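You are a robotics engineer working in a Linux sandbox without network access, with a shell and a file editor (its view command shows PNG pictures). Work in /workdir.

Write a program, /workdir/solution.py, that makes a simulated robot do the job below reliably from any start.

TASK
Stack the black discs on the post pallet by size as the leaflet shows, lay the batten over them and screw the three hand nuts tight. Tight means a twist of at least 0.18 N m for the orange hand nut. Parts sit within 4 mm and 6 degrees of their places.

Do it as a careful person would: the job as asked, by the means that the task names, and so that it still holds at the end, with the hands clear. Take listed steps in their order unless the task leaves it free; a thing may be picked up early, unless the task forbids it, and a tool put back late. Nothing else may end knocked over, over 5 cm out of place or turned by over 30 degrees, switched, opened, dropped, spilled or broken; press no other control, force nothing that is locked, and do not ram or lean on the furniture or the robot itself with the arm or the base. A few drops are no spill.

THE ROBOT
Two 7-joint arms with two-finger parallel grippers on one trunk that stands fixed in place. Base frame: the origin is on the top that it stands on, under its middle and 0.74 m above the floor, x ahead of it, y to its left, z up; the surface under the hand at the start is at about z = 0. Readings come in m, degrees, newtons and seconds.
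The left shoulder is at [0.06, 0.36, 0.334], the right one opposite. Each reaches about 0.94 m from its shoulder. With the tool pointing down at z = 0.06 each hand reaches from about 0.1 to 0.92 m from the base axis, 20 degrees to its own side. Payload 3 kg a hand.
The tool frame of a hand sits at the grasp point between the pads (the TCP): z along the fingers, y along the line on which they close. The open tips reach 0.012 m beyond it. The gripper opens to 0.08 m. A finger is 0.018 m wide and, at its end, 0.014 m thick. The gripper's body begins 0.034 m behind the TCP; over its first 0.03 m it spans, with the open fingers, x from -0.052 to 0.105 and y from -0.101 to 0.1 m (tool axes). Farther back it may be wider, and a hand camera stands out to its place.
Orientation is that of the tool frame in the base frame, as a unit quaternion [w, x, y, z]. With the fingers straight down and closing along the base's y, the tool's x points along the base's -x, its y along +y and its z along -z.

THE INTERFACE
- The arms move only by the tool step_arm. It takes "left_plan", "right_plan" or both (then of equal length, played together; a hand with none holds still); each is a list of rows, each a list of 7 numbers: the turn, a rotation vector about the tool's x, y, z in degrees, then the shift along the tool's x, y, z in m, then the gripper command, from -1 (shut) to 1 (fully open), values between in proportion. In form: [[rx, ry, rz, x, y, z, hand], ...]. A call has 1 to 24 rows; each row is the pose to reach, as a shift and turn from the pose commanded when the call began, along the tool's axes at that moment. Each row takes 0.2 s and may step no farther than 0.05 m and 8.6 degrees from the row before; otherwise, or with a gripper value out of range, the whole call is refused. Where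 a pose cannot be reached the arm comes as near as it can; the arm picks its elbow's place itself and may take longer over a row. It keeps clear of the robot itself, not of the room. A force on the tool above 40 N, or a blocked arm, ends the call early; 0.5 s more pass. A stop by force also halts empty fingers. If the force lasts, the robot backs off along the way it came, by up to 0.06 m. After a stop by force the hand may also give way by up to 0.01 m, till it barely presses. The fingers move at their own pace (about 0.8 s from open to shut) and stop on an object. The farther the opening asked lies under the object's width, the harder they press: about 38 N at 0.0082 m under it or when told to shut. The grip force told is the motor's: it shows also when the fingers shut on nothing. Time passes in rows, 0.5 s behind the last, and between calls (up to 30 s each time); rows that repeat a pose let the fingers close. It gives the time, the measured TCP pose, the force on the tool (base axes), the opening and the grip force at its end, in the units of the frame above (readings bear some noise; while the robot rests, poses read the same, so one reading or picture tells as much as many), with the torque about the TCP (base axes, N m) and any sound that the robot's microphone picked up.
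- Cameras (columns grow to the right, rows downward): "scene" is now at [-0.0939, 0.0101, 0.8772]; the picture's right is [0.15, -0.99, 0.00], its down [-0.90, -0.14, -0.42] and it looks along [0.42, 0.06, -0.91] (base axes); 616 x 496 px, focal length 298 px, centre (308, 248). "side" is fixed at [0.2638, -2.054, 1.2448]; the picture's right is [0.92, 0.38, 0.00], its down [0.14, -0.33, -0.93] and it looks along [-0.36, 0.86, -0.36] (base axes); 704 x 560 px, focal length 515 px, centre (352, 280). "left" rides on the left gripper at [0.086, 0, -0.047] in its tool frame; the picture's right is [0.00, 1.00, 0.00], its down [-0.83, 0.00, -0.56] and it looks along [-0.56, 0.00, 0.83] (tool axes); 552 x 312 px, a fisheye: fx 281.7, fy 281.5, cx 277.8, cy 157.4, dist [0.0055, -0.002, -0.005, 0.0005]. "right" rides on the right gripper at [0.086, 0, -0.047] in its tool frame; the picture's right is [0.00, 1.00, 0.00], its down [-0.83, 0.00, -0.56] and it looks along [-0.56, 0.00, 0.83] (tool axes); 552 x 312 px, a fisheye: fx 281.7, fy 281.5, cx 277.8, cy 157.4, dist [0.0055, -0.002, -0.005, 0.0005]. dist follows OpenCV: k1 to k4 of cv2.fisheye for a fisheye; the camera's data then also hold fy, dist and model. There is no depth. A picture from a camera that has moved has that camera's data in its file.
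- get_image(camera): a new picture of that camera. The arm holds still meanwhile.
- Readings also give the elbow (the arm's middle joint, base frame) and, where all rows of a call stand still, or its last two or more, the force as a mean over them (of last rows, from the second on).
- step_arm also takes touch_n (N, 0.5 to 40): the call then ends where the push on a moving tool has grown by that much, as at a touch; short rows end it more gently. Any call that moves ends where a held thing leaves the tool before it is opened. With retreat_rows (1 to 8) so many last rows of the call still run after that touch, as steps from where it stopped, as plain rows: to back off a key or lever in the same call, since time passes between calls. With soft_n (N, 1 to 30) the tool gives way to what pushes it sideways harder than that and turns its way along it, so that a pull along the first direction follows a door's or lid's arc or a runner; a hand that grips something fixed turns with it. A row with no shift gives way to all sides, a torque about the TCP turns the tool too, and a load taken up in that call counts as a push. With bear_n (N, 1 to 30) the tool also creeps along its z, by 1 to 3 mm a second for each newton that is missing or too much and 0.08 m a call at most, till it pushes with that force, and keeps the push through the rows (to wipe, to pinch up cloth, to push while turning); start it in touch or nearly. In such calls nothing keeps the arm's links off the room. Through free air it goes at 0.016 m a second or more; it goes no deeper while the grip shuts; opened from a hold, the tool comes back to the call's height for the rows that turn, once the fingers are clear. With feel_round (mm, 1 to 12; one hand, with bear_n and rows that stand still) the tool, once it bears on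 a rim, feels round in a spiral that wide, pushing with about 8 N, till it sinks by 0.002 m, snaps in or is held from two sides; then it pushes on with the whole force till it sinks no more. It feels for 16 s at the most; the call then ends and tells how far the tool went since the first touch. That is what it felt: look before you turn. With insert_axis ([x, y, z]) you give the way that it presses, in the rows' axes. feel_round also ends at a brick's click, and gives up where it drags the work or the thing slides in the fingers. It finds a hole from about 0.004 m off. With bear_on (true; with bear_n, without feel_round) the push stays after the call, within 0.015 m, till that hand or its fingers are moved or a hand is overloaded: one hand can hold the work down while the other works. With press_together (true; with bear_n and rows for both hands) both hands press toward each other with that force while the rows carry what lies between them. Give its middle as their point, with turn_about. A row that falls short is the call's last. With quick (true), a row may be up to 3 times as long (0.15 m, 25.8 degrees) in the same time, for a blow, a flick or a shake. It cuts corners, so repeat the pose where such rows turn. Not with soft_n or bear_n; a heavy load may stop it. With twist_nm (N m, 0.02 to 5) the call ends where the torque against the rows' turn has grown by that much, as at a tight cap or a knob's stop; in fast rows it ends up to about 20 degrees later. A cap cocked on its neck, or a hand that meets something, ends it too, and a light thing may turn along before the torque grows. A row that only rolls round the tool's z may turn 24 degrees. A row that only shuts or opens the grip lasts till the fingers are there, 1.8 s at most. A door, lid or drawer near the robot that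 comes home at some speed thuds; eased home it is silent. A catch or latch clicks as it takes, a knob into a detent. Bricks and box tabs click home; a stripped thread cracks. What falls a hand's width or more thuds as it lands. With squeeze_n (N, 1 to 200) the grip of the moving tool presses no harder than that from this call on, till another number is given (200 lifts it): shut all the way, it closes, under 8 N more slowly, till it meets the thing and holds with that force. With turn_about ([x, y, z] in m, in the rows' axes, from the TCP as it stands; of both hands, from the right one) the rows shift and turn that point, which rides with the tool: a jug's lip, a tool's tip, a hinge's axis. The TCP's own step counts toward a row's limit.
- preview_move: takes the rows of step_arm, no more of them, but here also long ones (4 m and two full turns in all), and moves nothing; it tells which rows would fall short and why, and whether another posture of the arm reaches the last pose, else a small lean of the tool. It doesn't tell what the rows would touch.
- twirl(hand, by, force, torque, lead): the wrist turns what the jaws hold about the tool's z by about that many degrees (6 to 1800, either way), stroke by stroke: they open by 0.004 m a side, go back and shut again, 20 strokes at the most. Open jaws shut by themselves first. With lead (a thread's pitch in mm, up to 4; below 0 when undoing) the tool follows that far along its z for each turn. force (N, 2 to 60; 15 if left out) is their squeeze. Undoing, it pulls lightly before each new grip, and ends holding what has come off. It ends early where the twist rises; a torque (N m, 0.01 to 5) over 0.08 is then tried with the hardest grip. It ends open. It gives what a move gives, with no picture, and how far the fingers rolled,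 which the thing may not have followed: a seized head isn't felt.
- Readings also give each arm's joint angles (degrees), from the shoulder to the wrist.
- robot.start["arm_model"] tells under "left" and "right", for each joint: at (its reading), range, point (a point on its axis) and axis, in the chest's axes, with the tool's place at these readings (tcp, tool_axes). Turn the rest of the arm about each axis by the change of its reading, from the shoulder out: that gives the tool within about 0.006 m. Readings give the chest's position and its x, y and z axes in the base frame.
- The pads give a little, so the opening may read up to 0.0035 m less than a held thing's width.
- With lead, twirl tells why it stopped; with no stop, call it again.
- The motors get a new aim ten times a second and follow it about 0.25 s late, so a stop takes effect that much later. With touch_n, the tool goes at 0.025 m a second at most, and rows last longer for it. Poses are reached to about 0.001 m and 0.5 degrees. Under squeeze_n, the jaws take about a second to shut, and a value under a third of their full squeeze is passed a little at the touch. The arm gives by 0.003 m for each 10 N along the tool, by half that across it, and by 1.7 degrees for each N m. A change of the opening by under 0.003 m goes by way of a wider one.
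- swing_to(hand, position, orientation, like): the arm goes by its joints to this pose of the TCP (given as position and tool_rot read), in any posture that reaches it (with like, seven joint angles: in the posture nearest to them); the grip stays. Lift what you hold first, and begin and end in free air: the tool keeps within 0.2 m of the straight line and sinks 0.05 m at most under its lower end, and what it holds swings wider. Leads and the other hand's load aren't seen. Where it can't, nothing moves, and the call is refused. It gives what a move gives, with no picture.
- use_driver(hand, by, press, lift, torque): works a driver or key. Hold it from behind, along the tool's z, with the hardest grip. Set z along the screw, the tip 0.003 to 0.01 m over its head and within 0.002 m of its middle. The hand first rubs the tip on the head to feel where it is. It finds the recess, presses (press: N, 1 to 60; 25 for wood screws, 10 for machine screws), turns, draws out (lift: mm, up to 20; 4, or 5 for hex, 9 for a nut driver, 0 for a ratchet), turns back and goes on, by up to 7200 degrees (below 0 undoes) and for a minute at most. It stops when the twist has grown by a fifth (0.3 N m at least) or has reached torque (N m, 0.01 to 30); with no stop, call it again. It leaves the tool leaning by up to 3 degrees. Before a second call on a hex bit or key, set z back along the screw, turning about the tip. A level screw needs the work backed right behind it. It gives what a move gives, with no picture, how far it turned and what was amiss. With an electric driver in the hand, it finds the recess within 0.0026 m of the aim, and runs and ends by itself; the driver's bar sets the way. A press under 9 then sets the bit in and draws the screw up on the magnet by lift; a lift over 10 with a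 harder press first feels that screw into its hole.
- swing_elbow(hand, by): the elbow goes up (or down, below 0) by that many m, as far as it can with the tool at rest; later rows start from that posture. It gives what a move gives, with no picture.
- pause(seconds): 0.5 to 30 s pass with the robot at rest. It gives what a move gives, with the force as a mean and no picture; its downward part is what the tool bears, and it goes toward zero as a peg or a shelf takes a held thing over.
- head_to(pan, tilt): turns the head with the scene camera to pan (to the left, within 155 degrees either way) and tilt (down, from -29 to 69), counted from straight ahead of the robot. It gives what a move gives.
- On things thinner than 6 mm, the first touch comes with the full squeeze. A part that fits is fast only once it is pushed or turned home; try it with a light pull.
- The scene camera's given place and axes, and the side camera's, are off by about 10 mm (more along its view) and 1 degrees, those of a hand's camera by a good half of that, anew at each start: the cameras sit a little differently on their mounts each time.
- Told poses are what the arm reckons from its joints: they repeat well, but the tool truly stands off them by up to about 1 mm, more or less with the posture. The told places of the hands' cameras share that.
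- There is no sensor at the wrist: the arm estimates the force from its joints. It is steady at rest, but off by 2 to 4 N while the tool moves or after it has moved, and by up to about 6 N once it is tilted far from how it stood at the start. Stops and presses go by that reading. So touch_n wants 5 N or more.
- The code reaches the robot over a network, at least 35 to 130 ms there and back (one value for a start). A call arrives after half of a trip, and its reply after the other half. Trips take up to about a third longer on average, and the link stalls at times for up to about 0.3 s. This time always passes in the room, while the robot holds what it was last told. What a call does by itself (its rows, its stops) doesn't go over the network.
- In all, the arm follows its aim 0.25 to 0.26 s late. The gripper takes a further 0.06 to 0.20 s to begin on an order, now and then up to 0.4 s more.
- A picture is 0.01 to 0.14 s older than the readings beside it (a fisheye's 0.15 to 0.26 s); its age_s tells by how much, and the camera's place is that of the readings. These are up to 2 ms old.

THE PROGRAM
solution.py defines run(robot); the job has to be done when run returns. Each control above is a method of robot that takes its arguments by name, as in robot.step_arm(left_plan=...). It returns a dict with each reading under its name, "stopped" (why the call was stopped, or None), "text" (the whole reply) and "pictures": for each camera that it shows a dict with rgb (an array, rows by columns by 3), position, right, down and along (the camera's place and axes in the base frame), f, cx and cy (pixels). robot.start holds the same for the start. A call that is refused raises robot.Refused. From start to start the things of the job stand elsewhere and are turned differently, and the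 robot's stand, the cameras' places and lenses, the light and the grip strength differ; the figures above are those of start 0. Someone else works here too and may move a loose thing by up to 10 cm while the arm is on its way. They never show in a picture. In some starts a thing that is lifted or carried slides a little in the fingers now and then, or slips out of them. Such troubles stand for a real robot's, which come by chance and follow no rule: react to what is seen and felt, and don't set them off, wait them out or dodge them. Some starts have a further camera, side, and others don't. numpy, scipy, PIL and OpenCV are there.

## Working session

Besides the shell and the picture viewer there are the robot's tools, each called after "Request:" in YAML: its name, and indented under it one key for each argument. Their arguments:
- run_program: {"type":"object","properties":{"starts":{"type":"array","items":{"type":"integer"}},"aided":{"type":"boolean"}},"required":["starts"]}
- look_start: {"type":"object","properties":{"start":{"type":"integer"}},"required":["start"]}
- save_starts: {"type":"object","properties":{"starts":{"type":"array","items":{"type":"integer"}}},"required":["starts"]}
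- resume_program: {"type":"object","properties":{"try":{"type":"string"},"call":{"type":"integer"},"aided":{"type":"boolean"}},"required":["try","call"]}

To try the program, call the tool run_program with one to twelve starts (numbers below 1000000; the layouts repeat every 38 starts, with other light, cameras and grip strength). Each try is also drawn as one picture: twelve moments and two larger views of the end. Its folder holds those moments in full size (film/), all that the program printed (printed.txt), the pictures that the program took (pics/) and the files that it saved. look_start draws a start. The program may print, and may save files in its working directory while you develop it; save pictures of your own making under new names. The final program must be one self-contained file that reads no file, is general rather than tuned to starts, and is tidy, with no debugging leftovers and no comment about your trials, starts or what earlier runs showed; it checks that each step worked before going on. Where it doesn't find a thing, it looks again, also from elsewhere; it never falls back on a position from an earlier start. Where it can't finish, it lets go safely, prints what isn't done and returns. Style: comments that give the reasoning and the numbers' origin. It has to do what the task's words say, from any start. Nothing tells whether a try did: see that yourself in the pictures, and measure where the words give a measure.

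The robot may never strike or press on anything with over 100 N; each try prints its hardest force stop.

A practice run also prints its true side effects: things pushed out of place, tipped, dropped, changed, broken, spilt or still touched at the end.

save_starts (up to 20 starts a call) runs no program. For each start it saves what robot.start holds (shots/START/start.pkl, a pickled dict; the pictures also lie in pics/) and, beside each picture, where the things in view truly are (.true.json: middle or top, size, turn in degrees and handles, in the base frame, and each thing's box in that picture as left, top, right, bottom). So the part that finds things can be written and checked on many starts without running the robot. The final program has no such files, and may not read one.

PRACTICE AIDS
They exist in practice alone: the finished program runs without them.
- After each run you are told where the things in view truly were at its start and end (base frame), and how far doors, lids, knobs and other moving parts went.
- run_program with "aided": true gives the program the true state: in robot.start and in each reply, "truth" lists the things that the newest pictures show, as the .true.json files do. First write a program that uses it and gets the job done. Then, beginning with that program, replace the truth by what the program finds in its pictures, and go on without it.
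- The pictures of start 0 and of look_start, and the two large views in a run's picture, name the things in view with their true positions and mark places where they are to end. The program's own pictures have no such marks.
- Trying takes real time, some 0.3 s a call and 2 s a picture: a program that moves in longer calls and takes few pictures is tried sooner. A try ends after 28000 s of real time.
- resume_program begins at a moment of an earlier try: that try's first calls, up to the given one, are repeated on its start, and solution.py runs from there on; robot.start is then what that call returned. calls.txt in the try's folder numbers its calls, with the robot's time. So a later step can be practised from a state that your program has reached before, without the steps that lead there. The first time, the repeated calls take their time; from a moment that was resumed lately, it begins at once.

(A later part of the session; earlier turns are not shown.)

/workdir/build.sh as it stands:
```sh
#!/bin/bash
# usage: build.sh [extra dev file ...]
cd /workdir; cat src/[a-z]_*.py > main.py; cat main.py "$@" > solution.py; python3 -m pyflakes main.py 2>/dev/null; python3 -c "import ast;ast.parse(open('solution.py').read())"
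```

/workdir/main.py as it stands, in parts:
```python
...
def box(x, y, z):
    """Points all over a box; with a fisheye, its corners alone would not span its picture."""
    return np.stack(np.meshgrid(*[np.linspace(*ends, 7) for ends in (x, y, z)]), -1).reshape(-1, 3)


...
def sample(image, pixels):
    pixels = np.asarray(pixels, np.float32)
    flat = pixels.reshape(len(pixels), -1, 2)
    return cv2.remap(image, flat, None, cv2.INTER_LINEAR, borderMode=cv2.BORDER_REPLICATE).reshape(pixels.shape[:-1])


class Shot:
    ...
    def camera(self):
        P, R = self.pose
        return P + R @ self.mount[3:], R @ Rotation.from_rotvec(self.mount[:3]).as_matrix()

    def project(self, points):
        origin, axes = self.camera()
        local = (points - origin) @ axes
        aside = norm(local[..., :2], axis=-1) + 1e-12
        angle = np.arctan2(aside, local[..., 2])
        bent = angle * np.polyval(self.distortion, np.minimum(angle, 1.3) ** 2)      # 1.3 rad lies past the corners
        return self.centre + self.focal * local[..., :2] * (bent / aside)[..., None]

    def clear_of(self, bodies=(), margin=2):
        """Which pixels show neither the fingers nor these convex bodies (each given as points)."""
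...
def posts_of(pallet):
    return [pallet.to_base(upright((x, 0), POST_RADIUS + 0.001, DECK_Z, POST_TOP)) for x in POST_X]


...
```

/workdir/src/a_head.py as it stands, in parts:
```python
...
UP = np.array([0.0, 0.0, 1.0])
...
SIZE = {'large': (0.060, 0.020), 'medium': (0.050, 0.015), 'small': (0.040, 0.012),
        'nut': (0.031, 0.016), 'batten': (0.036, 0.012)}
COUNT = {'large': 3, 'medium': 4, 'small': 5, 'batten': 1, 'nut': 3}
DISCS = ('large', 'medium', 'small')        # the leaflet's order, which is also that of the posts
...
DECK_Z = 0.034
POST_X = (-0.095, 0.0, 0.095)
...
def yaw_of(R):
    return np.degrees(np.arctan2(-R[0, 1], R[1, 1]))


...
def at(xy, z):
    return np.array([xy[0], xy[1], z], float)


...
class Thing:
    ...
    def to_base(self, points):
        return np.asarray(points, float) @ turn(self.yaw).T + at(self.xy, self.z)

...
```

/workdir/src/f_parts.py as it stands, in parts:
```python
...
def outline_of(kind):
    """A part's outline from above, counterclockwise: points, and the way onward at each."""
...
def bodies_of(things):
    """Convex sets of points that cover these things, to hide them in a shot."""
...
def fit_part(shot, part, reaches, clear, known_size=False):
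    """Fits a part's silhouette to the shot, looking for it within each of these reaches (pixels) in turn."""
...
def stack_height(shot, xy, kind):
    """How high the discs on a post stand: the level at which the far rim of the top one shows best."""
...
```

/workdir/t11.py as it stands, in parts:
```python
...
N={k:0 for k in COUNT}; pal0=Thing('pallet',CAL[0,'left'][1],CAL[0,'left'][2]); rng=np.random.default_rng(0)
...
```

```bash
cd /workdir && cat src/f_parts.py; cat dev_log.py dev_phys.py t11.py t14.py t_parts.py t_cal.py data.py mont.py
```

```text
# ---------------------------------------------------------------------------------------------
# Finding the loose parts and the leaflet
# ---------------------------------------------------------------------------------------------

TABLE = ((-0.06, 0.76), (-0.78, 0.78))       # the extent of the table top in x and y
BATTEN_HOLE = 0.0055                         # radius


def outline_of(kind):
    """A part's outline from above, counterclockwise: points, and the way onward at each."""
    radius = SIZE[kind][0] / 2
    if kind == 'batten':
        along, across = np.linspace(-1, 1, 50) * (BATTEN_LENGTH / 2 - 0.004), np.linspace(-1, 1, 10) * (radius - 0.004)
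        half = [(x, -radius, 0, 1, 0, 0) for x in along] + [(BATTEN_LENGTH / 2, y, 0, 0, 1, 0) for y in across]
        whole = np.concatenate([half, np.negative(half)])
        return whole[:, :3], whole[:, 3:]
    points = circle(radius, 72)
    if kind == 'nut':                         # six lobes, with hollows 0.0028 deep between them
        points *= 1 - 0.0014 / radius * (1 - np.cos(6 * np.radians(np.arange(0, 360, 5))))[:, None]
    onward = np.roll(points, -1, 0) - np.roll(points, 1, 0)
    return points, onward / norm(onward, axis=1, keepdims=True)


def bodies_of(things):
    """Convex sets of points that cover these things, to hide them in a shot."""
    bodies = []
    for thing in things:
        if thing.kind == 'leaflet':
            length, depth, height = np.add(LEAFLET_SIZE, 0.03)
            points = box((-length / 2, length / 2), (-depth / 2, depth / 2), (0, height))
            points[:, 1] *= 1.1 - points[:, 2] / height
        elif thing.kind == 'pallet':
            points = box(*[(-side / 2 - 0.003, side / 2 + 0.003) for side in DECK_SIZE], (0, DECK_Z))
            bodies += posts_of(thing)
        else:                                 # 0.001 wider, for the play of a part on its post
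            rim, onward = outline_of(thing.kind)
            rim = (rim + 0.001 * np.cross(onward, UP))[::3]
            points = np.concatenate([rim, rim + SIZE[thing.kind][1] * UP])
        bodies.append(thing.to_base(points))
    return bodies


@dataclass
class Sighting:
    part: Thing
    swell: float             # by how much the outline seen lies outside the part's own
    likeness: float          # the share of the outline in view along which an edge was found
    in_view: float           # the share of the outline that is in view
    distance: float          # from the camera


def fit_part(shot, part, reaches, clear, known_size=False):
    """Fits a part's silhouette to the shot, looking for it within each of these reaches (pixels) in turn."""
    points, onward = outline_of(part.kind)
    outward = np.cross(onward, UP)
    rim = len(points)
    if part.kind == 'batten':                 # seen from near, its ends are out of the picture but its holes are not
        points = np.concatenate([points] + [circle(BATTEN_HOLE, 24) + (x, 0, 0) for x in POST_X])
        onward = np.concatenate([onward] + [np.cross(UP, circle(1.0, 24))] * 3)
        outward = np.concatenate([outward, np.zeros((72, 3))])
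    image, least = (shot.light, 0.12) if part.kind in DISCS else (-shot.redness, 0.05)
    origin, swell = shot.camera()[0], 0.0
    # What a step costs, against a miss of one pixel: 0.001 in x and y, a degree of yaw, 0.001 of swell.
    cost = np.diag([0.05, 0.05, 1e3 if part.kind in DISCS else 0.05, 1e3 if known_size else 0.05])
    for reach in reaches:
        # The silhouette follows the foot of the sides that face the camera, and the top of the others.
        on_top = ((part.to_own(origin) - points) * outward).sum(1) <= 0
        outline = part.to_base(points + swell * outward + SIZE[part.kind][1] * on_top[:, None] * UP)
        ways, expected = onward @ turn(part.yaw).T, shot.project(outline)
        pixels, normals, strength = find_edges(shot, image, outline, ways, reach)
        strong = strength > least
        if len(points) > rim:
            pixels[rim:], _, strength = find_edges(shot, shot.light, outline[rim:], ways[rim:], reach)
            strong[rim:] = strength > 0.08
        in_view = sample(clear, expected) > 0.99
        used = in_view & strong & (sample(clear, pixels) > 0.99)
        if used.sum() < 8:
            return Sighting(part, 0.0, 0.0, in_view.mean(), norm(at(part.xy, part.z) - origin))
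        off = ((pixels - expected) * normals).sum(1) + 0.5       # in the logarithm, blur draws an edge to its dark side
        moves = ((0.001, 0, 0), (0, 0.001, 0), np.radians(np.cross(UP, outline - at(part.xy, 0))),
                 0.001 * outward @ turn(part.yaw).T)
        slopes = np.stack([((shot.project(outline + 0.01 * np.array(move)) - expected) * normals).sum(1) * 100
                           for move in moves], 1)
        weight = used * 1.0
        for _ in range(6):                                        # stray edges lose their weight
            step = np.linalg.solve(slopes.T @ (weight[:, None] * slopes) + cost ** 2, slopes.T @ (weight * off))
            miss = off - slopes @ step
            weight = used / (1 + (miss / (0.25 * reach)) ** 2)
        part, swell = replace(part, xy=part.xy + 0.001 * step[:2], yaw=part.yaw + step[2]), swell + 0.001 * step[3]
    return Sighting(part, swell, (used & (abs(miss) < 1.3)).sum() / in_view.sum(), in_view.mean(),
                    norm(at(part.xy, part.z) - origin))


def disc_like(radius):
    return min(DISCS, key=lambda kind: abs(SIZE[kind][0] / 2 - radius))


def sight_part(shot, guess, clear):
    """Fits a part whose place is known to within 0.006; a disc's size and a nut's yaw are open."""
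    reach = max(3.0, 0.006 * shot.focal[0] / norm(at(guess.xy, guess.z) - shot.camera()[0]))
    sighting = fit_part(shot, guess, (reach, reach / 2 + 1), clear)
    part = sighting.part
    if part.kind in DISCS:
        trials = [replace(part, kind=disc_like(SIZE[part.kind][0] / 2 + sighting.swell))]
    else:
        trials = [replace(part, yaw=part.yaw + more) for more in ((0, 20, 40) if part.kind == 'nut' else (0,))]
    return max((fit_part(shot, trial, (reach / 3 + 2, 3, 2), clear) for trial in trials), key=lambda s: s.likeness)


def is_sound(sighting, in_view=0.6):
    """Sizes differ by 0.005 in radius; blur shrinks or swells an outline by up to a pixel."""
    return (sighting.likeness > 0.78 and sighting.in_view >= in_view
            and abs(sighting.swell) < 0.0008 + sighting.distance / 280)


def find_parts(shot, hidden, z=0.0):
    """All parts that a shot shows lying at a height: dark and red patches whose outlines fit."""
    pitch = 0.002
    points = grid(*TABLE, z + 0.008, pitch)
    pixels = shot.project(points)
    clear = shot.clear_of(hidden)
    valid = (sample(clear, pixels) > 0.99) & (norm((points - shot.camera()[0])[..., :2], axis=-1) < 0.48)
    if valid.sum() < 1000:
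        return []
    light, redness = (seen - np.median(seen[valid]) for seen in (sample(shot.light, pixels), sample(shot.redness, pixels)))
    guesses = []
    for darker in (0.6, 1.0, 1.5):            # the darker levels tell a disc from the hand's shadow round it
        patches = valid & (light < -darker) & (redness < 0.15)
        patches = cv2.morphologyEx(patches.astype(np.uint8), cv2.MORPH_CLOSE, np.ones((5, 5), np.uint8))
        depth = cv2.distanceTransform(patches, cv2.DIST_L2, 5) * pitch
        peaks = (depth == cv2.dilate(depth, np.ones((15, 15)))) & (depth > 0.014) & (depth < 0.038)
        for row, column in np.argwhere(peaks):
            around = circle((depth[row, column] + 0.015) / pitch)[None, :, :2] + (column, row)
            if sample(patches, around).mean() < 0.3:
                guesses.append(Thing(disc_like(depth[row, column]), points[row, column, :2]))
    patches = cv2.morphologyEx((valid & (redness > 0.17)).astype(np.uint8), cv2.MORPH_OPEN, np.ones((3, 3), np.uint8))
    for contour in cv2.findContours(patches, cv2.RETR_EXTERNAL, cv2.CHAIN_APPROX_SIMPLE)[0]:
        middle, sides, angle = cv2.minAreaRect(contour)
        xy = points[0, 0, :2] + pitch * np.array(middle)
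        if 0.02 < pitch * min(sides) and pitch * max(sides) < 0.07:
            guesses.append(Thing('nut', xy))
        elif 0.025 < pitch * min(sides) < 0.07 and 0.12 < pitch * max(sides) < 0.3:
            # If an end is out of view, the middle lies off the patch's, one way or the other.
            yaw, missing = angle + 90 * (sides[1] > sides[0]), BATTEN_LENGTH - pitch * max(sides)
            guesses += [Thing('batten', xy + way * missing / 2 * turn(yaw)[:2, 0], yaw)
                        for way in ((1, -1) if missing > 0.008 else (0,))]
    found, tried = [], []
    for guess in guesses:
        if not any(norm(guess.xy - xy) < 0.006 for xy in tried):
            tried.append(guess.xy)
            found.append(sight_part(shot, replace(guess, z=z), clear))
    return best_of([sighting for sighting in found if is_sound(sighting)])


def best_of(sightings):
    """Of sightings that overlap, the nearest and clearest."""
    kept = []
    for one in sorted(sightings, key=lambda s: s.distance / (s.likeness * s.in_view)):
        if all(distance_from(other.part, at(one.part.xy, 0)) > 0.005 for other in kept):
            kept.append(one)
    return kept


def stack_height(shot, xy, kind):
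    """How high the discs on a post stand: the level at which the far rim of the top one shows best."""
    rim, onward = outline_of(kind)
    far = rim[:, :2] @ (xy - shot.camera()[0][:2]) > 0
    clear = shot.clear_of()

    def contrast(z):
        pixels, _, strength = find_edges(shot, shot.light, rim[far] + at(xy, z), onward[far], 1)
        return np.percentile(strength * sample(clear, pixels), 40)

    levels = np.arange(DECK_Z + 0.005, POST_TOP + 0.025, 0.001)
    contrasts = np.array([contrast(z) for z in levels])
    # A dark stack against a lighter ground gives 0.3 and more; the ring printed round a bare post, less.
    return (levels * contrasts ** 8).sum() / (contrasts ** 8).sum() - DECK_Z if contrasts.max() > 0.15 else 0.0


def find_leaflet(shots):
    """The leaflet's place: where its face toward the cameras is white along its border and its surroundings are not."""
    length, depth, height = LEAFLET_SIZE
    slope = np.hypot(height, depth / 2)

    def border(inset):
        """Points along the foot and the two sides of the face; up is measured along its slope."""
        spots = [(x, inset) for x in np.linspace(-0.45, 0.45, 12) * length]
        spots += [(side * (length / 2 - inset), up) for side in (1, -1) for up in np.linspace(0.1, 0.9, 6) * slope]
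        x, up = np.transpose(spots)
        return np.stack([x, -depth / 2 * (1 - up / slope), height * up / slope], 1)

    views = []
    for shot in shots:
        clear = shot.clear_of()
        table = shot.project(grid(*TABLE, 0, 0.02))
        on_table = sample(clear, table) > 0.99
        paler, lighter = (image - np.median(sample(image, table)[on_table]) for image in (shot.paleness, shot.light))
        white = cv2.morphologyEx(((paler > 0.22) & (lighter > -0.5)).astype(np.float32), cv2.MORPH_CLOSE, np.ones((5, 5)))
        views.append((shot, cv2.GaussianBlur(white, (0, 0), 1.5), clear))

    def score(places, inset):
        total = np.zeros(len(places))
        for shot, white, clear in views:
            inside, outside = (shot.project(border(way) @ np.swapaxes(turn(places[:, 2]), 1, 2)
                                            + (places * [1, 1, 0])[:, None]) for way in (inset, -inset))
            total += ((sample(white, inside) - sample(white, outside)) * sample(clear, inside) * sample(clear, outside)).sum(1)
        return total

    # It stands to be read from the robot, so its length lies across x.
    places = np.stack(np.meshgrid(np.arange(0.25, 0.76, 0.025), np.arange(-0.5, 0.51, 0.025), np.arange(-130, -49, 10)), -1)
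    for inset, step in ((0.025, (0.008, 0.008, 2.5)), (0.012, (0.003, 0.003, 1.0)), (0.007, (0, 0, 0))):
        places = places.reshape(-1, 3)
        scores = score(places, inset)
        best = places[scores.argmax()]
        places = best + np.stack(np.meshgrid(*[np.arange(-4, 5) * size for size in step]), -1)
    return Thing('leaflet', best[:2], best[2]) if scores.max() > 10 else None
import pickle,time as _t
np.set_printoptions(precision=4, suppress=True, linewidth=200)
class Logged:
    """dev wrapper: logs every call"""
    def __init__(s,robot):
        s.r=robot; s.start=robot.start; s.Refused=robot.Refused; s.f=open('log.txt','w'); s.n=0; s.t=0
    def say(s,*x): print('   #',*x,file=s.f,flush=True)
    def __getattr__(s,name):
        def call(**kw):
            h=kw.get('hand') or kw.get('camera') or ('left' if 'left_plan' in kw else 'right')
            short={k:(len(v) if k.endswith('plan') else v) for k,v in kw.items() if k not in('position','orientation','like','hand','camera')}
            t0=_t.time()
            try: r=getattr(s.r,name)(**kw)
            except s.Refused as e:
                print('REFUSED',name,h,np.array(kw.get('position',[])),np.array(kw.get('like',[])).round(),e,file=s.f,flush=True); raise
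            s.n+=1; print('[%.1f]'%(_t.time()-t0),end=' ',file=s.f)
            if h+'_position' in r:
                print(s.n,round(r['time'],1),name,h[0],short,np.array(r[h+'_position']),'F',r[h+'_contact_force'],'w',r[h+'_opening'],np.array(r[h+'_joint angles']).round().astype(int),r['stopped'] or '',r.get('sound') or '',file=s.f,flush=True)
                if name=='twirl' or 'feel_round' in kw or 'twist_nm' in kw or 'sound' in r['text'] or 'short' in r['text']: s.say(' | '.join(l for l in r['text'].split('\n') if not l.startswith(('left','right','chest','head','time','stopped'))),r[h+'_wrist_torque'])
            else: print(s.n,name,h[0],file=s.f,flush=True)
            return r
        return call
import pickle
np.set_printoptions(precision=4, suppress=True)
def run(robot):
    robot=Logged(robot)
    a=Arms(robot); out=open('out.txt','w'); LOG=[]
    def log(*x): print(round(a.reading['time'],1),*x,file=out,flush=True)
    def pic(h,name):
        r=robot.get_image(camera=h); LOG.append(dict(h=h,pic=r['pictures'][h],pose=a.pose(h),name=name,truth=r['truth'],opening=a.opening(h))); pickle.dump(LOG,open('log.pkl','wb'))
    T=[]
    for t in robot.start['truth']:
        n=t['name']; k='pallet' if 'pallet' in n else 'batten' if 'batten' in n else 'nut' if 'nut' in n else n.split()[0]
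        T.append(Thing(k,np.array(t['centre'][:2]),t['yaw']))
    pal=T[0]; T.append(Thing('leaflet',np.array([0.665,0.1]),-90))
    for h in HANDS: a.rise(h,0.42)
    for h in HANDS: a.travel(h,*PARK[h],T)
    GZ={'large':.02,'medium':.017,'small':.016,'nut':.016,'batten':.016}
    cur=None
    def use(h):
        nonlocal cur
        if cur and cur!=h: a.travel(cur,*PARK[cur],T)
        cur=h
    def pick(t,yaws,off=0):
        others=[o for o in T if o is not t]; w=min(0.08,SIZE[t.kind][0]+0.02); best=None
        for h in HANDS:
            if not in_plain_reach(h,t.xy): continue
            for y in yaws:
                if not TWIST_RANGE[0]<twist_of(h,t.xy,y)<TWIST_RANGE[1]: continue
                if t.kind=='batten' and not any(TWIST_RANGE[0]<twist_of(h,pal.xy,pal.yaw+k)<TWIST_RANGE[1] for k in (0,180)): continue
                R=down(y); P=at(t.xy,0)-off*R[:,0]
                g=a.path_clearance(h,[(at(P,z),R) for z in (GZ[t.kind],0.06,0.1)],others,opening=w)
                c=min(g,0.02)-abs(wrap(y))*2e-5-reach_of(h,t.xy)[0]*0.005
                if best is None or c>best[0]: best=(c,h,P,R)
        c,h,P,R=best; use(h); a.grip(h,w)
        a.travel(h,at(P,0.1),R,T); a.settle(h,at(P,0.1),R); pic(h,'look '+t.kind)
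        seen=[np.array(x['centre'][:2]) for x in LOG[-1]['truth'] if t.kind in x['name'] and x['centre'][2]<0.02]
        new=min(seen,key=lambda c:norm(c-t.xy)) if seen else t.xy
        if 0.003<norm(new-t.xy)<0.11:
            log('moved',t.xy,new); t.xy=new
            return pick(t,yaws,off) if any(in_plain_reach(h,t.xy) for h in HANDS) else fetch(t)
        a.straight(h,at(a.aim[h][0],0.05)); ok=a.lower(h,GZ[t.kind]); log('down',h,t.kind,ok,a.pose(h)[0]-at(P,GZ[t.kind]),a.reading[h+'_contact_force'])
        a.grip(h,0); a.load[h]=t.kind; T.remove(t); log('grip',a.opening(h),a.reading[h+'_grip_force']); a.rise(h,0.06); pic(h,'held '+t.kind)
        return h
    def fetch(t):
      while not any(in_plain_reach(h,t.xy) for h in HANDS):
        h=min(HANDS,key=lambda h:reach_of(h,t.xy)[0]); use(h); others=[o for o in T if o is not t]; w=min(0.08,SIZE[t.kind][0]+0.02)
        r,b=reach_of(h,t.xy); J=lambda: np.degrees(a.joints(h)).round(); P=at(t.xy,GZ[t.kind])
        merit,room,q,yaw,tilt=max((a.best_posture(h,P,down(y,tl),0.055,others,w)+(y,tl) for y in range(0,360,20) for tl in (0,-10,-20,20,30)),key=lambda c:c[0])
        log('plan',r,room,merit,np.degrees(q).round(),yaw,tilt)
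        a.grip(h,w); a.travel(h,*a.stage(h),T)
        a.swing_through(h,a.joint_way(h,a.joints(h),q,T)[1:])
        pic(h,'look near')
        ok=a.lower(h,GZ[t.kind]); log('down',h,t.kind,ok,a.reading['stopped'],a.pose(h)[0]-P,a.reading[h+'_contact_force'],J())
        a.grip(h,0); a.load[h]=t.kind; T.remove(t); log('grip',a.opening(h)); a.rise(h,0.055); log(J())
        c0=to_polar(h,*a.aim[h]); cand=[]
        for r2 in np.arange(r+0.04,0.45,0.02):
            for b2 in range(-100,101,4):
                xy=from_polar(h,(r2,b2,0,0,0))[0]
                if xy[0]>0.1 and abs(xy[1])<0.64 and min(distance_from(o,xy) for o in T)>SIZE[t.kind][0]/2+0.035: cand.append((10*max(0,0.34-r2)+norm(xy[:2]-t.xy),r2,b2))
        for n,(_,r2,b2) in enumerate(sorted(cand)):
            c1=c0.copy(); c1[:2]=r2,b2; c2=c1.copy(); c2[2]=GZ[t.kind]
            way=polar_line(h,c0,c1,0.015)
            if a.kept_posture_clearance(h,a.joints(h),way+polar_line(h,c1,c2,0.015),T,t.kind)>0.005: break
        log('spot',n,r2,b2); ok=a.follow(h,way); log('out',ok,J())
        ok=a.lower(h,GZ[t.kind]+0.0005); log('set',ok,J()); a.grip(h,w); a.load[h]=None; t.xy=a.pose(h)[0][:2]; T.append(t); a.rise(h,0.055)
        a.straighten(h,T); log('plain',J())
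      return pick(t,range(0,360,30))
    def insert(h,P,R,zs,zend):
        a.travel(h,at(P,0.19),R,T); a.settle(h,at(P,0.19),R); pic(h,'over '+a.load[h])
        a.straight(h,at(a.aim[h][0],zs)); a.settle(h,at(P,zs),R); ok=a.lower(h,zend)
        log('insert',ok,a.reading['stopped'],a.pose(h)[0]-at(P,zend),a.reading[h+'_contact_force'],np.degrees(a.joints(h)).round())
        return ok
    for i,k in enumerate(DISCS):
        post=pal.to_base([POST_X[i],0,0])
        for n,t in enumerate([t for t in T if t.kind==k]):
            h=pick(t,range(0,360,30)) if any(in_plain_reach(h,t.xy) for h in HANDS) else fetch(t)
            zend=max(0.093,DECK_Z+n*SIZE[k][1]+GZ[k]+0.001)
            if not insert(h,post,down(pal.yaw+90),POST_TOP+GZ[k]+0.006,zend):
                P,R=a.aim[h]; r=robot.step_arm(**{h+'_plan':[[0,0,0,0,0,0,-1]]*3},bear_n=6,feel_round=4); a.note(h,r); log('feel',r['text'][-400:],a.pose(h)[0]-at(post,0))
                ok=a.lower(h,zend); log(ok,a.pose(h)[0])
            a.grip(h,SIZE[k][0]+0.012); a.load[h]=None; a.rise(h,0.19); pic(h,'after '+k)
    t=[t for t in T if t.kind=='batten'][0]
    h=pick(t,[t.yaw,t.yaw+180],0.025)
    y=min([pal.yaw,pal.yaw+180],key=lambda y:abs(twist_of(h,pal.xy,y)+45)); R=down(y); P=at(pal.xy,0)-0.025*R[:,0]
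    if insert(h,P,R,POST_TOP+0.016+0.006,STACK_TOP+0.016+0.001):
        pic(h,'batten on'); a.grip(h,0.05); a.load[h]=None; a.rise(h,0.19); pic(h,'after batten')
    else: pic(h,'batten blocked'); return
    t=[t for t in T if t.kind=='nut'][0]
    h=pick(t,[t.yaw+30+60*i for i in range(6)])
    insert(h,at(pal.xy,0),down(pal.yaw+90),POST_TOP+0.016+0.006,0.12); pic(h,'nut on')
from t_parts import *
L=pickle.load(open('runs/018_start0/log.pkl','rb'))
GZ={'large':.02,'medium':.017,'small':.016,'nut':.016,'batten':.016}
N={k:0 for k in COUNT}; pal0=Thing('pallet',CAL[0,'left'][1],CAL[0,'left'][2]); rng=np.random.default_rng(0)
for i,l in enumerate(L):
    h=l['h']; sh=Shot(l['pic'],l['pose'],l['opening'],CAL[0,h][0]); what,k=l['name'].split(); P,R=l['pose']
    T=[Thing(kind_of(t['name']),np.array(t['centre'][:2]),t['yaw']) for t in l['truth']]
    if what=='look':
        t=min([t for t in T if t.kind in SIZE],key=lambda t:norm(t.xy-P[:2]))
        x=sight_part(sh,Thing(t.kind,t.xy+rng.normal(0,0.002,2),t.yaw+(2 if k=='batten' else 11)),sh.clear_of())
        F=find_parts(sh,bodies_of([pal0,Thing('leaflet',np.array([.68,.1]),-90)]))
        print(i,h[0],l['name'],x.part.kind,(x.part.xy-t.xy)*1000,'sw %.2f like %.2f'%(x.swell*1000,x.likeness),' '.join('%s%.1f'%(f.part.kind[0],min(norm(f.part.xy-t.xy) for t in T)*1000) for f in F))
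        last=x.part.yaw-yaw_of(R)
    if what in ('held','over') and k in('nut','batten'):
        g=Thing(k,P[:2]+(0.025*R[:2,0] if k=='batten' else 0),yaw_of(R)+last,P[2]-GZ[k])
        x=fit_part(sh,g,(8,4,2),sh.clear_of(),True)
        print(i,h,l['name'],'in hand',R[:2,:2].T@(x.part.xy-g.xy)*1000,'yaw %.1f like %.2f view %.2f'%(x.part.yaw-g.yaw,x.likeness,x.in_view))
    if what=='after' and k in DISCS:
        N[k]+=1; print('    stack',k,N[k],['%.2f'%(stack_height(sh,pal0.to_base([x,0,0])[:2],kk)/SIZE[kk][1]) for kk,x in zip(DISCS,POST_X)])
from t_parts import *
from PIL import Image
L=pickle.load(open('runs/018_start0/log.pkl','rb'))
GZ={'large':.02,'medium':.017,'small':.016,'nut':.016,'batten':.016}
def draw(l,sh,part,chan=None,c=None):
    im=l['pic']['rgb'] if chan is None else np.repeat((chan*200+30).clip(0,255).astype(np.uint8)[...,None],3,2)
    if chan is None: im=(255*(im/255.)**0.6).astype(np.uint8)
    k=3; im=cv2.resize(im,None,fx=k,fy=k,interpolation=cv2.INTER_CUBIC); pts,_=outline_of(part.kind)
    for z,col in((0,(0,255,0)),(SIZE[part.kind][1],(0,200,255))):
        p=sh.project(part.to_base(pts+z*UP))*k+(k-1)/2
        for q in p: cv2.circle(im,tuple(q.round().astype(int)),1,col,-1)
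    c=p.mean(0).astype(int) if c is None else np.array(c)*k
    return np.pad(im,((240,240),(240,240),(0,0)))[c[1]:c[1]+480,c[0]:c[0]+480]
out=[]
for i in (7,58,59,60,50,46,55):
    l=L[i]; h=l['h']; sh=Shot(l['pic'],l['pose'],l['opening'],CAL[0,h][0]); what,k=l['name'].split(); P,R=l['pose']
    T=[Thing(kind_of(t['name']),np.array(t['centre'][:2]),t['yaw']) for t in l['truth']]
    if what=='look':
        t=min([t for t in T if t.kind in SIZE],key=lambda t:norm(t.xy-P[:2])); g=sight_part(sh,t,sh.clear_of()).part; last=g.yaw-yaw_of(R); print(last)
    else: g=Thing(k,P[:2]+(0.027*R[:2,0] if k=='batten' else 0),yaw_of(R)+(last if k=='nut' else 0),P[2]-GZ[k])
    out.append(draw(l,sh,g,c=(276,200) if k=='batten' else None))
    if i==59: out.append(draw(l,sh,g,sh.redness))
Image.fromarray(np.vstack([np.hstack(out[:4]),np.hstack(out[4:])])).save('v/m.png')
from t_cal import *
CAL=pickle.load(open('cal.pkl','rb'))
def kind_of(n): return 'pallet' if 'pallet' in n else 'batten' if 'batten' in n else 'nut' if 'nut' in n else n.split()[0]
def calibrated(s):
    L,T,M=shots_of(s)
    for h in HANDS: M[h][:]=CAL[s,h][0]
    return L,[Thing(kind_of(t['name']),np.array(t['centre'][:2]),t['yaw']) for t in T],Thing('pallet',CAL[s,'left'][1],CAL[s,'left'][2])
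if __name__=='__main__':
  ALL=[]
  for s in map(int,sys.argv[1:] or range(38)):
    L,T,pal=calibrated(s); t0=time.time()
    S=[l['shot'] for l in L if l['name']=='survey']
    lf=find_leaflet(S); tl=[t for t in T if t.kind=='leaflet']
    print(s,'leaf',lf and (lf.xy,round(lf.yaw,1)),(lf.xy-tl[0].xy)*1000 if tl and lf else '','%.1fs'%(time.time()-t0),end=' ')
    hid=[pal.to_base(box((-.155,.155),(-.075,.075),(0,DECK_Z))),body_of(lf)]+posts_of(pal)
    every=[x for sh in S for x in find_parts(sh,hid)]
    F=best_of(every)
    print([sum(x.part.kind==k for x in F) for k in COUNT],len(every),end=' ')
    err=[]
    for t in T:
        if t.kind in SIZE:
            m=[x for x in F if norm(x.part.xy-t.xy)<0.01 and x.part.kind==t.kind]
            if not m: print('MISS',t.kind,t.xy,end=' ')
            else: err.append(norm(m[0].part.xy-t.xy))
            for x in every:
                if norm(x.part.xy-t.xy)<0.01: ALL.append((t.kind,x.part.kind,x.distance,x.swell,x.likeness,norm(x.part.xy-t.xy),wrap(x.part.yaw-t.yaw,60)))
    print('max err %.1f'%(max(err)*1000),'%.1fs'%(time.time()-t0))
  pickle.dump(ALL,open('all.pkl','wb'))
import sys,time,pickle, data
exec(open('main.py').read())
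np.set_printoptions(precision=2,suppress=True,linewidth=200)
def shots_of(s):
    L,T=data.load(s); M={}
    for l in L:
        M.setdefault(l['h'],told_mount(l['pic'],*l['pose'])); l['shot']=Shot(l['pic'],l['pose'],0.08,M[l['h']])
    return L,T,M
if __name__=='__main__':
  OUT={}
  for s in map(int,sys.argv[1:] or range(38)):
    L,T,M=shots_of(s); tp=[t for t in T if 'pallet' in t['name']][0]; t0=time.time()
    res=[search_rings(l['shot'],Thing('',np.array([0.4,0])),(0.35,0.6),DECK_Z+np.array([-.008,0,.008])) for l in L if l['name']=='survey' and l['h']=='left']
    print(s,'%.1fs'%(time.time()-t0),' '.join('%.3f%s'%(sc,'*' if norm(p.xy-tp['centre'][:2])<0.025 and abs(wrap(p.yaw-tp['yaw']))<6 else ' ') for sc,p,_ in res),end=' | ')
    pal=max(res,key=lambda r:r[0])[1]
    for h in HANDS:
        S=[l['shot'] for l in L if l['h']==h]; m0=M[h].copy()
        try: p,G=calibrate(S,pal)
        except Setback as e: print(e,end=''); continue
        print(len(G),(p.xy-tp['centre'][:2])*1000,'%.1f'%wrap(p.yaw-tp['yaw']),(M[h]-m0)[3:]*1000,end=' | ')
        OUT[s,h]=(M[h].copy(),p.xy,p.yaw,learn_print(G,p))
    print('%.1fs'%(time.time()-t0))
  if not sys.argv[1:]: pickle.dump(OUT,open('cal.pkl','wb'))
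import glob, pickle, re, numpy as np
def load(s):
    d=[x for x in sorted(glob.glob(f'/workdir/runs/00[6-9]_start{s}'))][-1]
    L=pickle.load(open(d+'/log.pkl','rb')); T={}
    for l in L:
        for t in l['truth']: T[(t['name'],tuple(t['centre']))]=t
    return L,list(T.values())
import sys, numpy as np, cv2
from PIL import Image
out,cols,scale=sys.argv[1],int(sys.argv[2]),float(sys.argv[3])
ims=[]
for f in sys.argv[4:]:
    im=np.array(Image.open(f).convert('RGB')); im=cv2.resize(im,(int(552*scale),int(312*scale)),interpolation=cv2.INTER_CUBIC if scale>1 else cv2.INTER_AREA)
    cv2.putText(im,f.split('/')[-1][:-4],(3,12),0,0.45,(255,255,0),1); ims.append(im)
while len(ims)%cols: ims.append(ims[0]*0)
Image.fromarray(np.vstack([np.hstack(ims[i:i+cols]) for i in range(0,len(ims),cols)])).save(out)
```

View /workdir/start0/pics/000_scene.png

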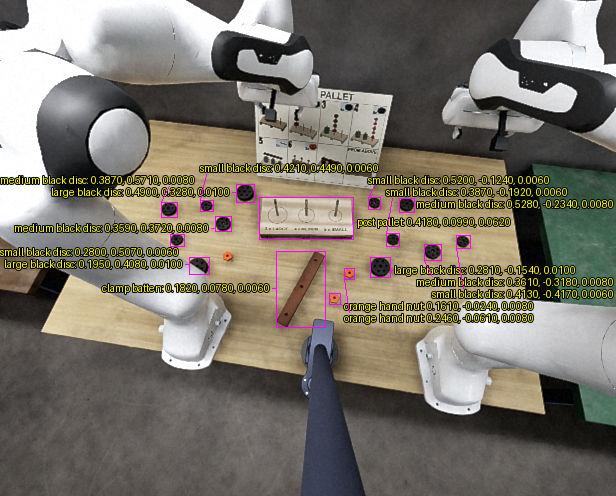

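View /workdir/v/m.png

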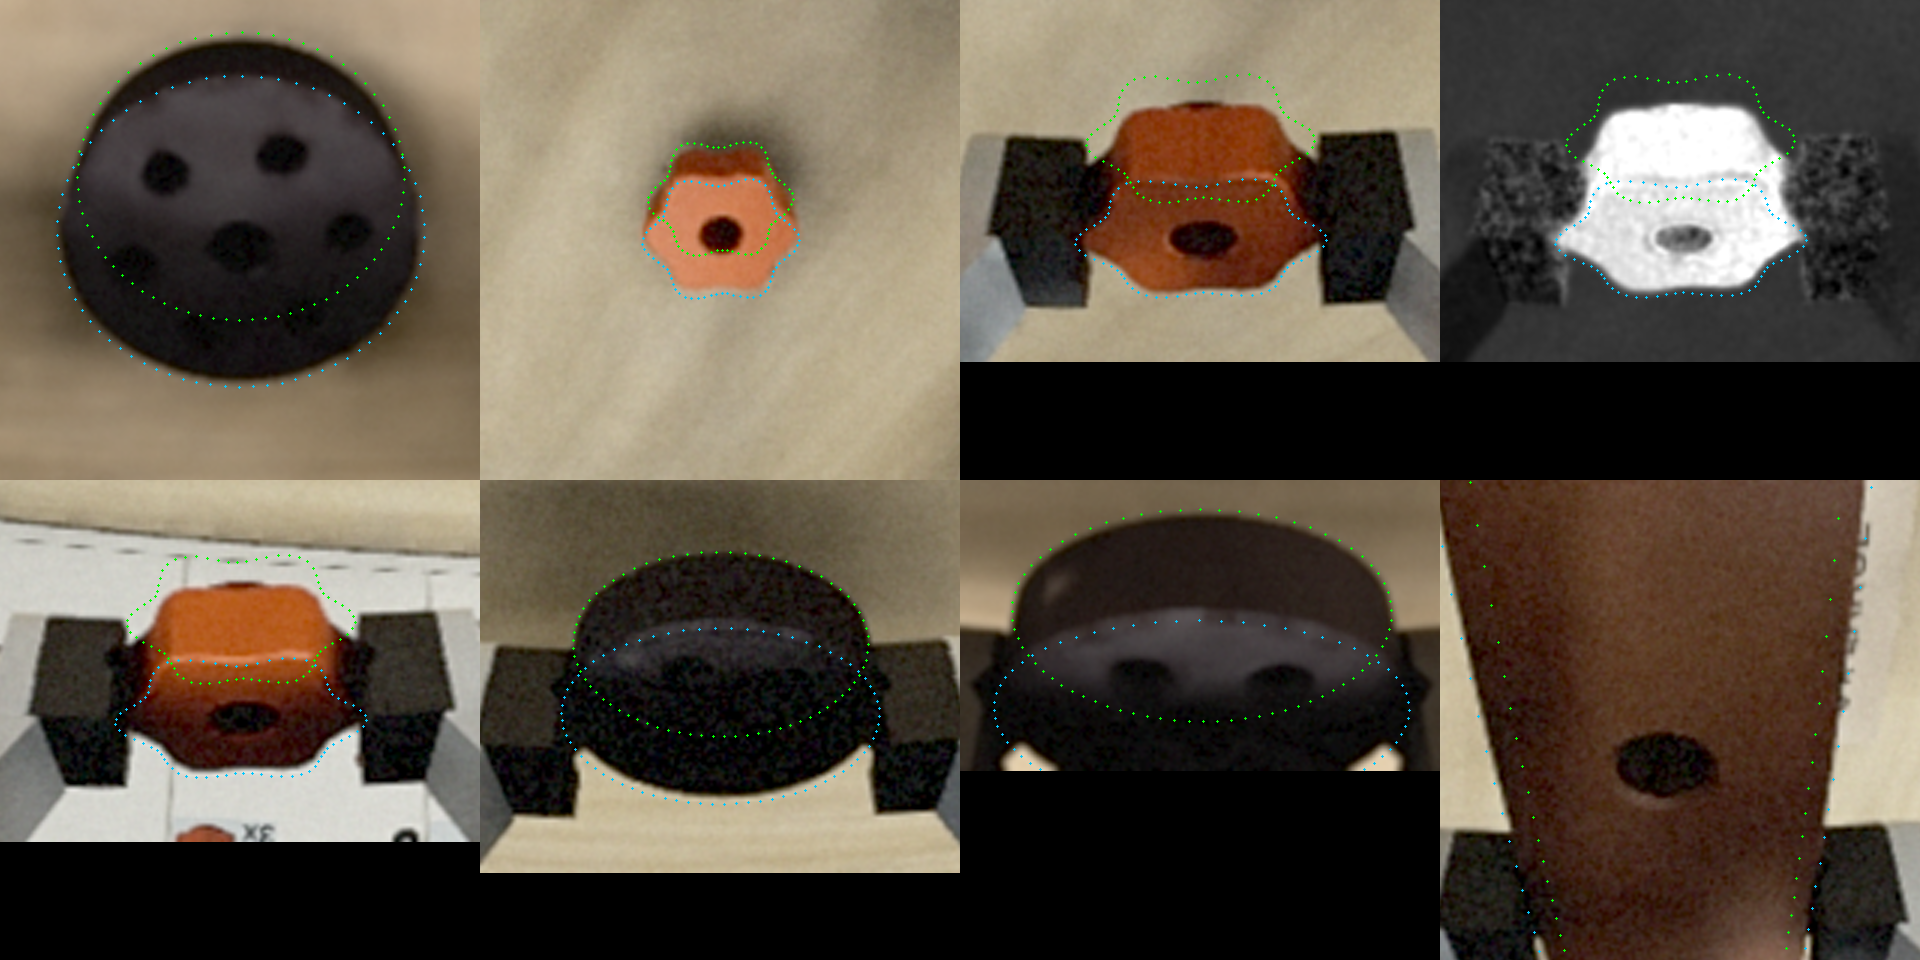

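```bash
cd /workdir && python3 - <<'E'
import re
p='src/f_parts.py'; s=open(p).read()
s=s.replace("""BATTEN_HOLE = 0.0055                         # radius
""","""BATTEN_HOLE = 0.0055                         # radius
NUT_HUB = 0.005                              # a nut's lobed head stands on a narrow hub this high
""")
s=s.replace("""        outline = part.to_base(points + swell * outward + SIZE[part.kind][1] * on_top[:, None] * UP)
""","""        level = np.where(on_top, SIZE[part.kind][1], NUT_HUB * (part.kind == 'nut'))
        outline = part.to_base(points + swell * outward + level[:, None] * UP)
""")
a=s.index('def stack_height'); b=s.index('def find_leaflet')
s=s[:a]+'''def count_discs(shot, xy, kind):
    """How many discs sit on a post: below the top one's far rim the picture is dark, above it not."""
    rim = outline_of(kind)[0]
    away = xy - shot.camera()[0][:2]
    rim = rim[rim[:, :2] @ away > 0.5 * norm(rim[0]) * norm(away)]
    levels = DECK_Z + (np.arange(COUNT[kind] + 2) + 0.5) * SIZE[kind][1]
    light = sample(shot.light, shot.project(rim + at(xy, 0) + levels[:, None, None] * UP))
    steps = np.median(np.diff(light, axis=0), axis=1)
    return steps.argmax() + 1 if steps.max() > 0.4 else 0, steps      # a disc is 1.0 and more darker than the deck


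'''+s[b:]
open(p,'w').write(s)
s=open('t_parts.py').read()
s=s.replace("hid=[pal.to_base(box((-.155,.155),(-.075,.075),(0,DECK_Z))),body_of(lf)]+posts_of(pal)","hid=bodies_of([pal,lf])")
open('t_parts.py','w').write(s)
s=open('t11.py').read()
s=s.replace("if what in ('held','over') and k in('nut','batten'):","if what in ('held','over'):")
s=s.replace("""['%.2f'%(stack_height(sh,pal0.to_base([x,0,0])[:2],kk)/SIZE[kk][1]) for kk,x in zip(DISCS,POST_X)]""","""[count_discs(sh,pal0.to_base([x,0,0])[:2],kk) for kk,x in zip(DISCS,POST_X) if abs(DISCS.index(kk)-DISCS.index(k))<1 or N[k]==1]""")
s=s.replace("x=fit_part(sh,g,(8,4,2),sh.clear_of(),True)","x=fit_part(sh,g,(8,4,2),sh.clear_of(),True); x2=fit_part(sh,g,(8,4,2),sh.clear_of(),False); print('      ',R[:2,:2].T@(x2.part.xy-g.xy)*1000,'sw %.2f like %.2f'%(x2.swell*1000,x2.likeness),'exp %.2f'%(R[:2,0]@(lastxy-lastP)*1000),end=' ')")
s=s.replace("last=x.part.yaw-yaw_of(R)","last=x.part.yaw-yaw_of(R); lastxy=x.part.xy")
s=s.replace("    if what in ('held','over'):","    if what=='held': lastP=P[:2]\n    if what in ('held','over'):")
open('t11.py','w').write(s)
E
./build.sh && python3 t11.py
```

```text
0 l look near large [ 1.24 -0.83] sw -1.19 like 0.93 
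1 l look near large [ 0.08 -0.07] sw -0.63 like 1.00 l0.1 s0.2
2 l look near large [-0.04 -0.53] sw -0.53 like 1.00 s0.8 l0.5
3 l look large large [-0.82  0.03] sw -0.91 like 0.94 l0.8 s1.0 m0.3
       [-0.04  0.04] sw -0.20 like 1.00 exp 0.02 4 left held large in hand [-0.29  0.03] yaw -0.0 like 1.00 view 0.38
       [-0.65  0.06] sw -0.04 like 1.00 exp -0.14 5 left over large in hand [-0.7   0.06] yaw -0.0 like 1.00 view 0.38
    stack large 1 [(np.int64(1), array([ 1.17,  0.32,  0.2 , -0.02], dtype=float32)), (0, array([-0.  ,  0.01, -0.  ,  0.06, -0.  ], dtype=float32)), (0, array([ 0.02,  0.05, -0.04, -0.1 ,  0.25,  0.  ], dtype=float32))]
7 l look large large [-0.64  0.77] sw -0.89 like 0.96 l1.0 n0.6 s1.6
       [-0.2   0.04] sw 0.11 like 1.00 exp 1.04 8 left held large in hand [-0.07  0.03] yaw 0.0 like 1.00 view 0.38
       [-1.14  0.07] sw 0.72 like 1.00 exp 1.01 9 left over large in hand [-0.31  0.19] yaw 0.0 like 0.89 view 0.38
    stack large 2 [(np.int64(2), array([-0.04,  1.66,  0.18, -0.01], dtype=float32))]
11 l look large large [-0.21  0.61] sw -0.81 like 0.96 l0.6 s1.0
       [-0.55  0.1 ] sw 0.04 like 1.00 exp -0.28 12 left held large in hand [-0.51  0.1 ] yaw 0.0 like 1.00 view 0.36
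       [-0.36  0.07] sw -0.32 like 1.00 exp -0.37 13 left over large in hand [-0.74  0.06] yaw -0.0 like 1.00 view 0.38
    stack large 3 [(np.int64(3), array([-0.1 , -0.14,  2.16,  0.  ], dtype=float32))]
15 l look medium medium [0.3  0.47] sw -0.72 like 0.92 m0.6 s0.6 s0.6
       [-0.56  0.01] sw -0.13 like 1.00 exp -0.09 16 left held medium in hand [-0.73  0.01] yaw -0.0 like 1.00 view 0.39
       [-1.01  0.09] sw -0.13 like 1.00 exp -0.12 17 left over medium in hand [-1.18  0.09] yaw -0.0 like 1.00 view 0.39
    stack medium 1 [(np.int64(3), array([-0.17,  0.1 ,  1.41,  0.01], dtype=float32)), (np.int64(1), array([1.11, 0.09, 0.12, 0.05, 0.05], dtype=float32)), (0, array([ 0.03,  0.  , -0.  , -0.02, -0.08,  0.06], dtype=float32))]
19 l look near medium [ 0.17 -0.05] sw -0.33 like 0.96 m0.2 s0.2
20 l look medium medium [-0.89  0.23] sw -0.74 like 0.92 m0.9 s0.4
       [0.   0.09] sw -0.13 like 1.00 exp 0.29 21 left held medium in hand [-0.16  0.1 ] yaw -0.0 like 1.00 view 0.39
       [-0.09  0.07] sw -0.35 like 1.00 exp 0.27 22 left over medium in hand [-0.52  0.11] yaw -0.0 like 1.00 view 0.39
    stack medium 2 [(np.int64(2), array([0.2 , 1.4 , 0.16, 0.09, 0.06], dtype=float32))]
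24 r look medium medium [-0.42  0.77] sw -0.49 like 1.00 m0.9 s1.3
       [0.1  0.13] sw -0.88 like 0.98 exp -0.48 25 right held medium in hand [-0.88  0.13] yaw -0.0 like 0.53 view 0.71
       [0.05 0.02] sw -1.11 like 0.94 exp -0.54 26 right over medium in hand [-1.28  0.19] yaw -0.0 like 0.52 view 0.69
    stack medium 3 [(np.int64(3), array([-0.01, -0.04,  1.74,  0.1 ,  0.02], dtype=float32))]
28 l look medium medium [-0.06  0.47] sw -0.79 like 0.93 m0.4 s1.5
       [-0.23  0.11] sw -0.01 like 1.00 exp -0.24 29 left held medium in hand [-0.25  0.1 ] yaw 0.0 like 1.00 view 0.39
       [-0.45  0.06] sw -0.15 like 1.00 exp -0.31 30 left over medium in hand [-0.64  0.07] yaw -0.0 like 1.00 view 0.39
    stack medium 4 [(np.int64(4), array([-0.3 ,  0.15, -0.13,  1.82,  0.07], dtype=float32))]
32 l look near small [0.24 0.24] sw -0.46 like 1.00 s0.3
33 l look small small [ 0.05 -0.37] sw -0.68 like 0.96 s0.4 s0.4
       [0.13 0.07] sw -0.04 like 1.00 exp -0.05 34 left held small in hand [0.08 0.06] yaw -0.0 like 1.00 view 0.35
       [-0.33  0.  ] sw -0.00 like 1.00 exp 0.02 35 left over small in hand [-0.33  0.  ] yaw 0.0 like 1.00 view 0.33
    stack small 1 [(np.int64(1), array([ 1.14, -0.07,  1.12,  0.11], dtype=float32)), (np.int64(4), array([0.07, 0.05, 0.07, 1.31, 0.05], dtype=float32)), (np.int64(1), array([ 0.75,  0.07,  0.05,  0.04, -0.06,  0.15], dtype=float32))]
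37 r look small small [-0.89  0.35] sw -0.50 like 1.00 s0.9 s1.0
       [1.73 0.23] sw -1.03 like 0.98 exp 0.89 38 right held small in hand [0.52 0.28] yaw -0.0 like 0.53 view 0.62
       [1.43 0.4 ] sw -1.09 like 1.00 exp 0.86 39 right over small in hand [0.15 0.34] yaw -0.0 like 0.52 view 0.64
    stack small 2 [(np.int64(2), array([ 0.21,  1.08,  0.07,  0.07, -0.06,  0.14], dtype=float32))]
41 r look small small [-1.16 -0.81] sw -0.64 like 1.00 s1.4
       [1.15 0.17] sw -1.14 like 0.98 exp 1.02 42 right held small in hand [-0.16  0.16] yaw -0.0 like 0.52 view 0.64
       [1.42 0.28] sw -1.20 like 0.98 exp 1.22 43 right over small in hand [0.48 0.78] yaw -0.0 like 0.39 view 0.64
    stack small 3 [(np.int64(3), array([-0.14,  0.22,  1.27,  0.11, -0.04,  0.15], dtype=float32))]
45 l look small small [-0.2   0.76] sw -0.69 like 0.94 s0.8
       [-0.57  0.11] sw -0.07 like 1.00 exp -0.20 46 left held small in hand [-0.65  0.12] yaw -0.0 like 1.00 view 0.35
       [-0.94  0.02] sw -0.08 like 1.00 exp -0.36 47 left over small in hand [-1.04  0.01] yaw -0.0 like 1.00 view 0.35
    stack small 4 [(np.int64(4), array([-0.41,  0.06,  0.37,  1.62, -0.05,  0.15], dtype=float32))]
49 r look small small [-0.14 -0.  ] sw -0.53 like 1.00 s0.1
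       [1.26 0.2 ] sw -1.14 like 1.00 exp -0.06 50 right held small in hand [-0.04  0.13] yaw -0.0 like 0.53 view 0.62
       [1.13 0.32] sw -1.19 like 0.94 exp -0.16 51 right over small in hand [-0.25  0.38] yaw -0.0 like 0.49 view 0.62
    stack small 5 [(np.int64(5), array([ 0.06, -0.1 ,  0.02, -0.04,  1.73,  0.16], dtype=float32))]
53 r look batten batten [-2.04  0.45] sw 0.12 like 0.99 n0.9 b2.1
       [1.64 0.03] sw -0.26 like 0.76 exp 26.88 54 right held batten in hand [1.84 0.19] yaw 0.1 like 0.70 view 0.28
       [1.94 0.08] sw -0.50 like 0.76 exp -12.62 55 right over batten in hand [1.89 0.44] yaw -0.3 like 0.60 view 0.28
58 r look nut nut [-0.25 -0.53] sw 0.02 like 0.94 n0.6 n0.5
       [0.85 0.09] sw -0.54 like 0.80 exp 0.29 59 right held nut in hand [1.18 0.16] yaw 1.0 like 0.62 view 0.67
       [1.76 0.2 ] sw -0.87 like 0.73 exp 0.21 60 right over nut in hand [0.92 0.15] yaw 0.1 like 0.38 view 0.67
```

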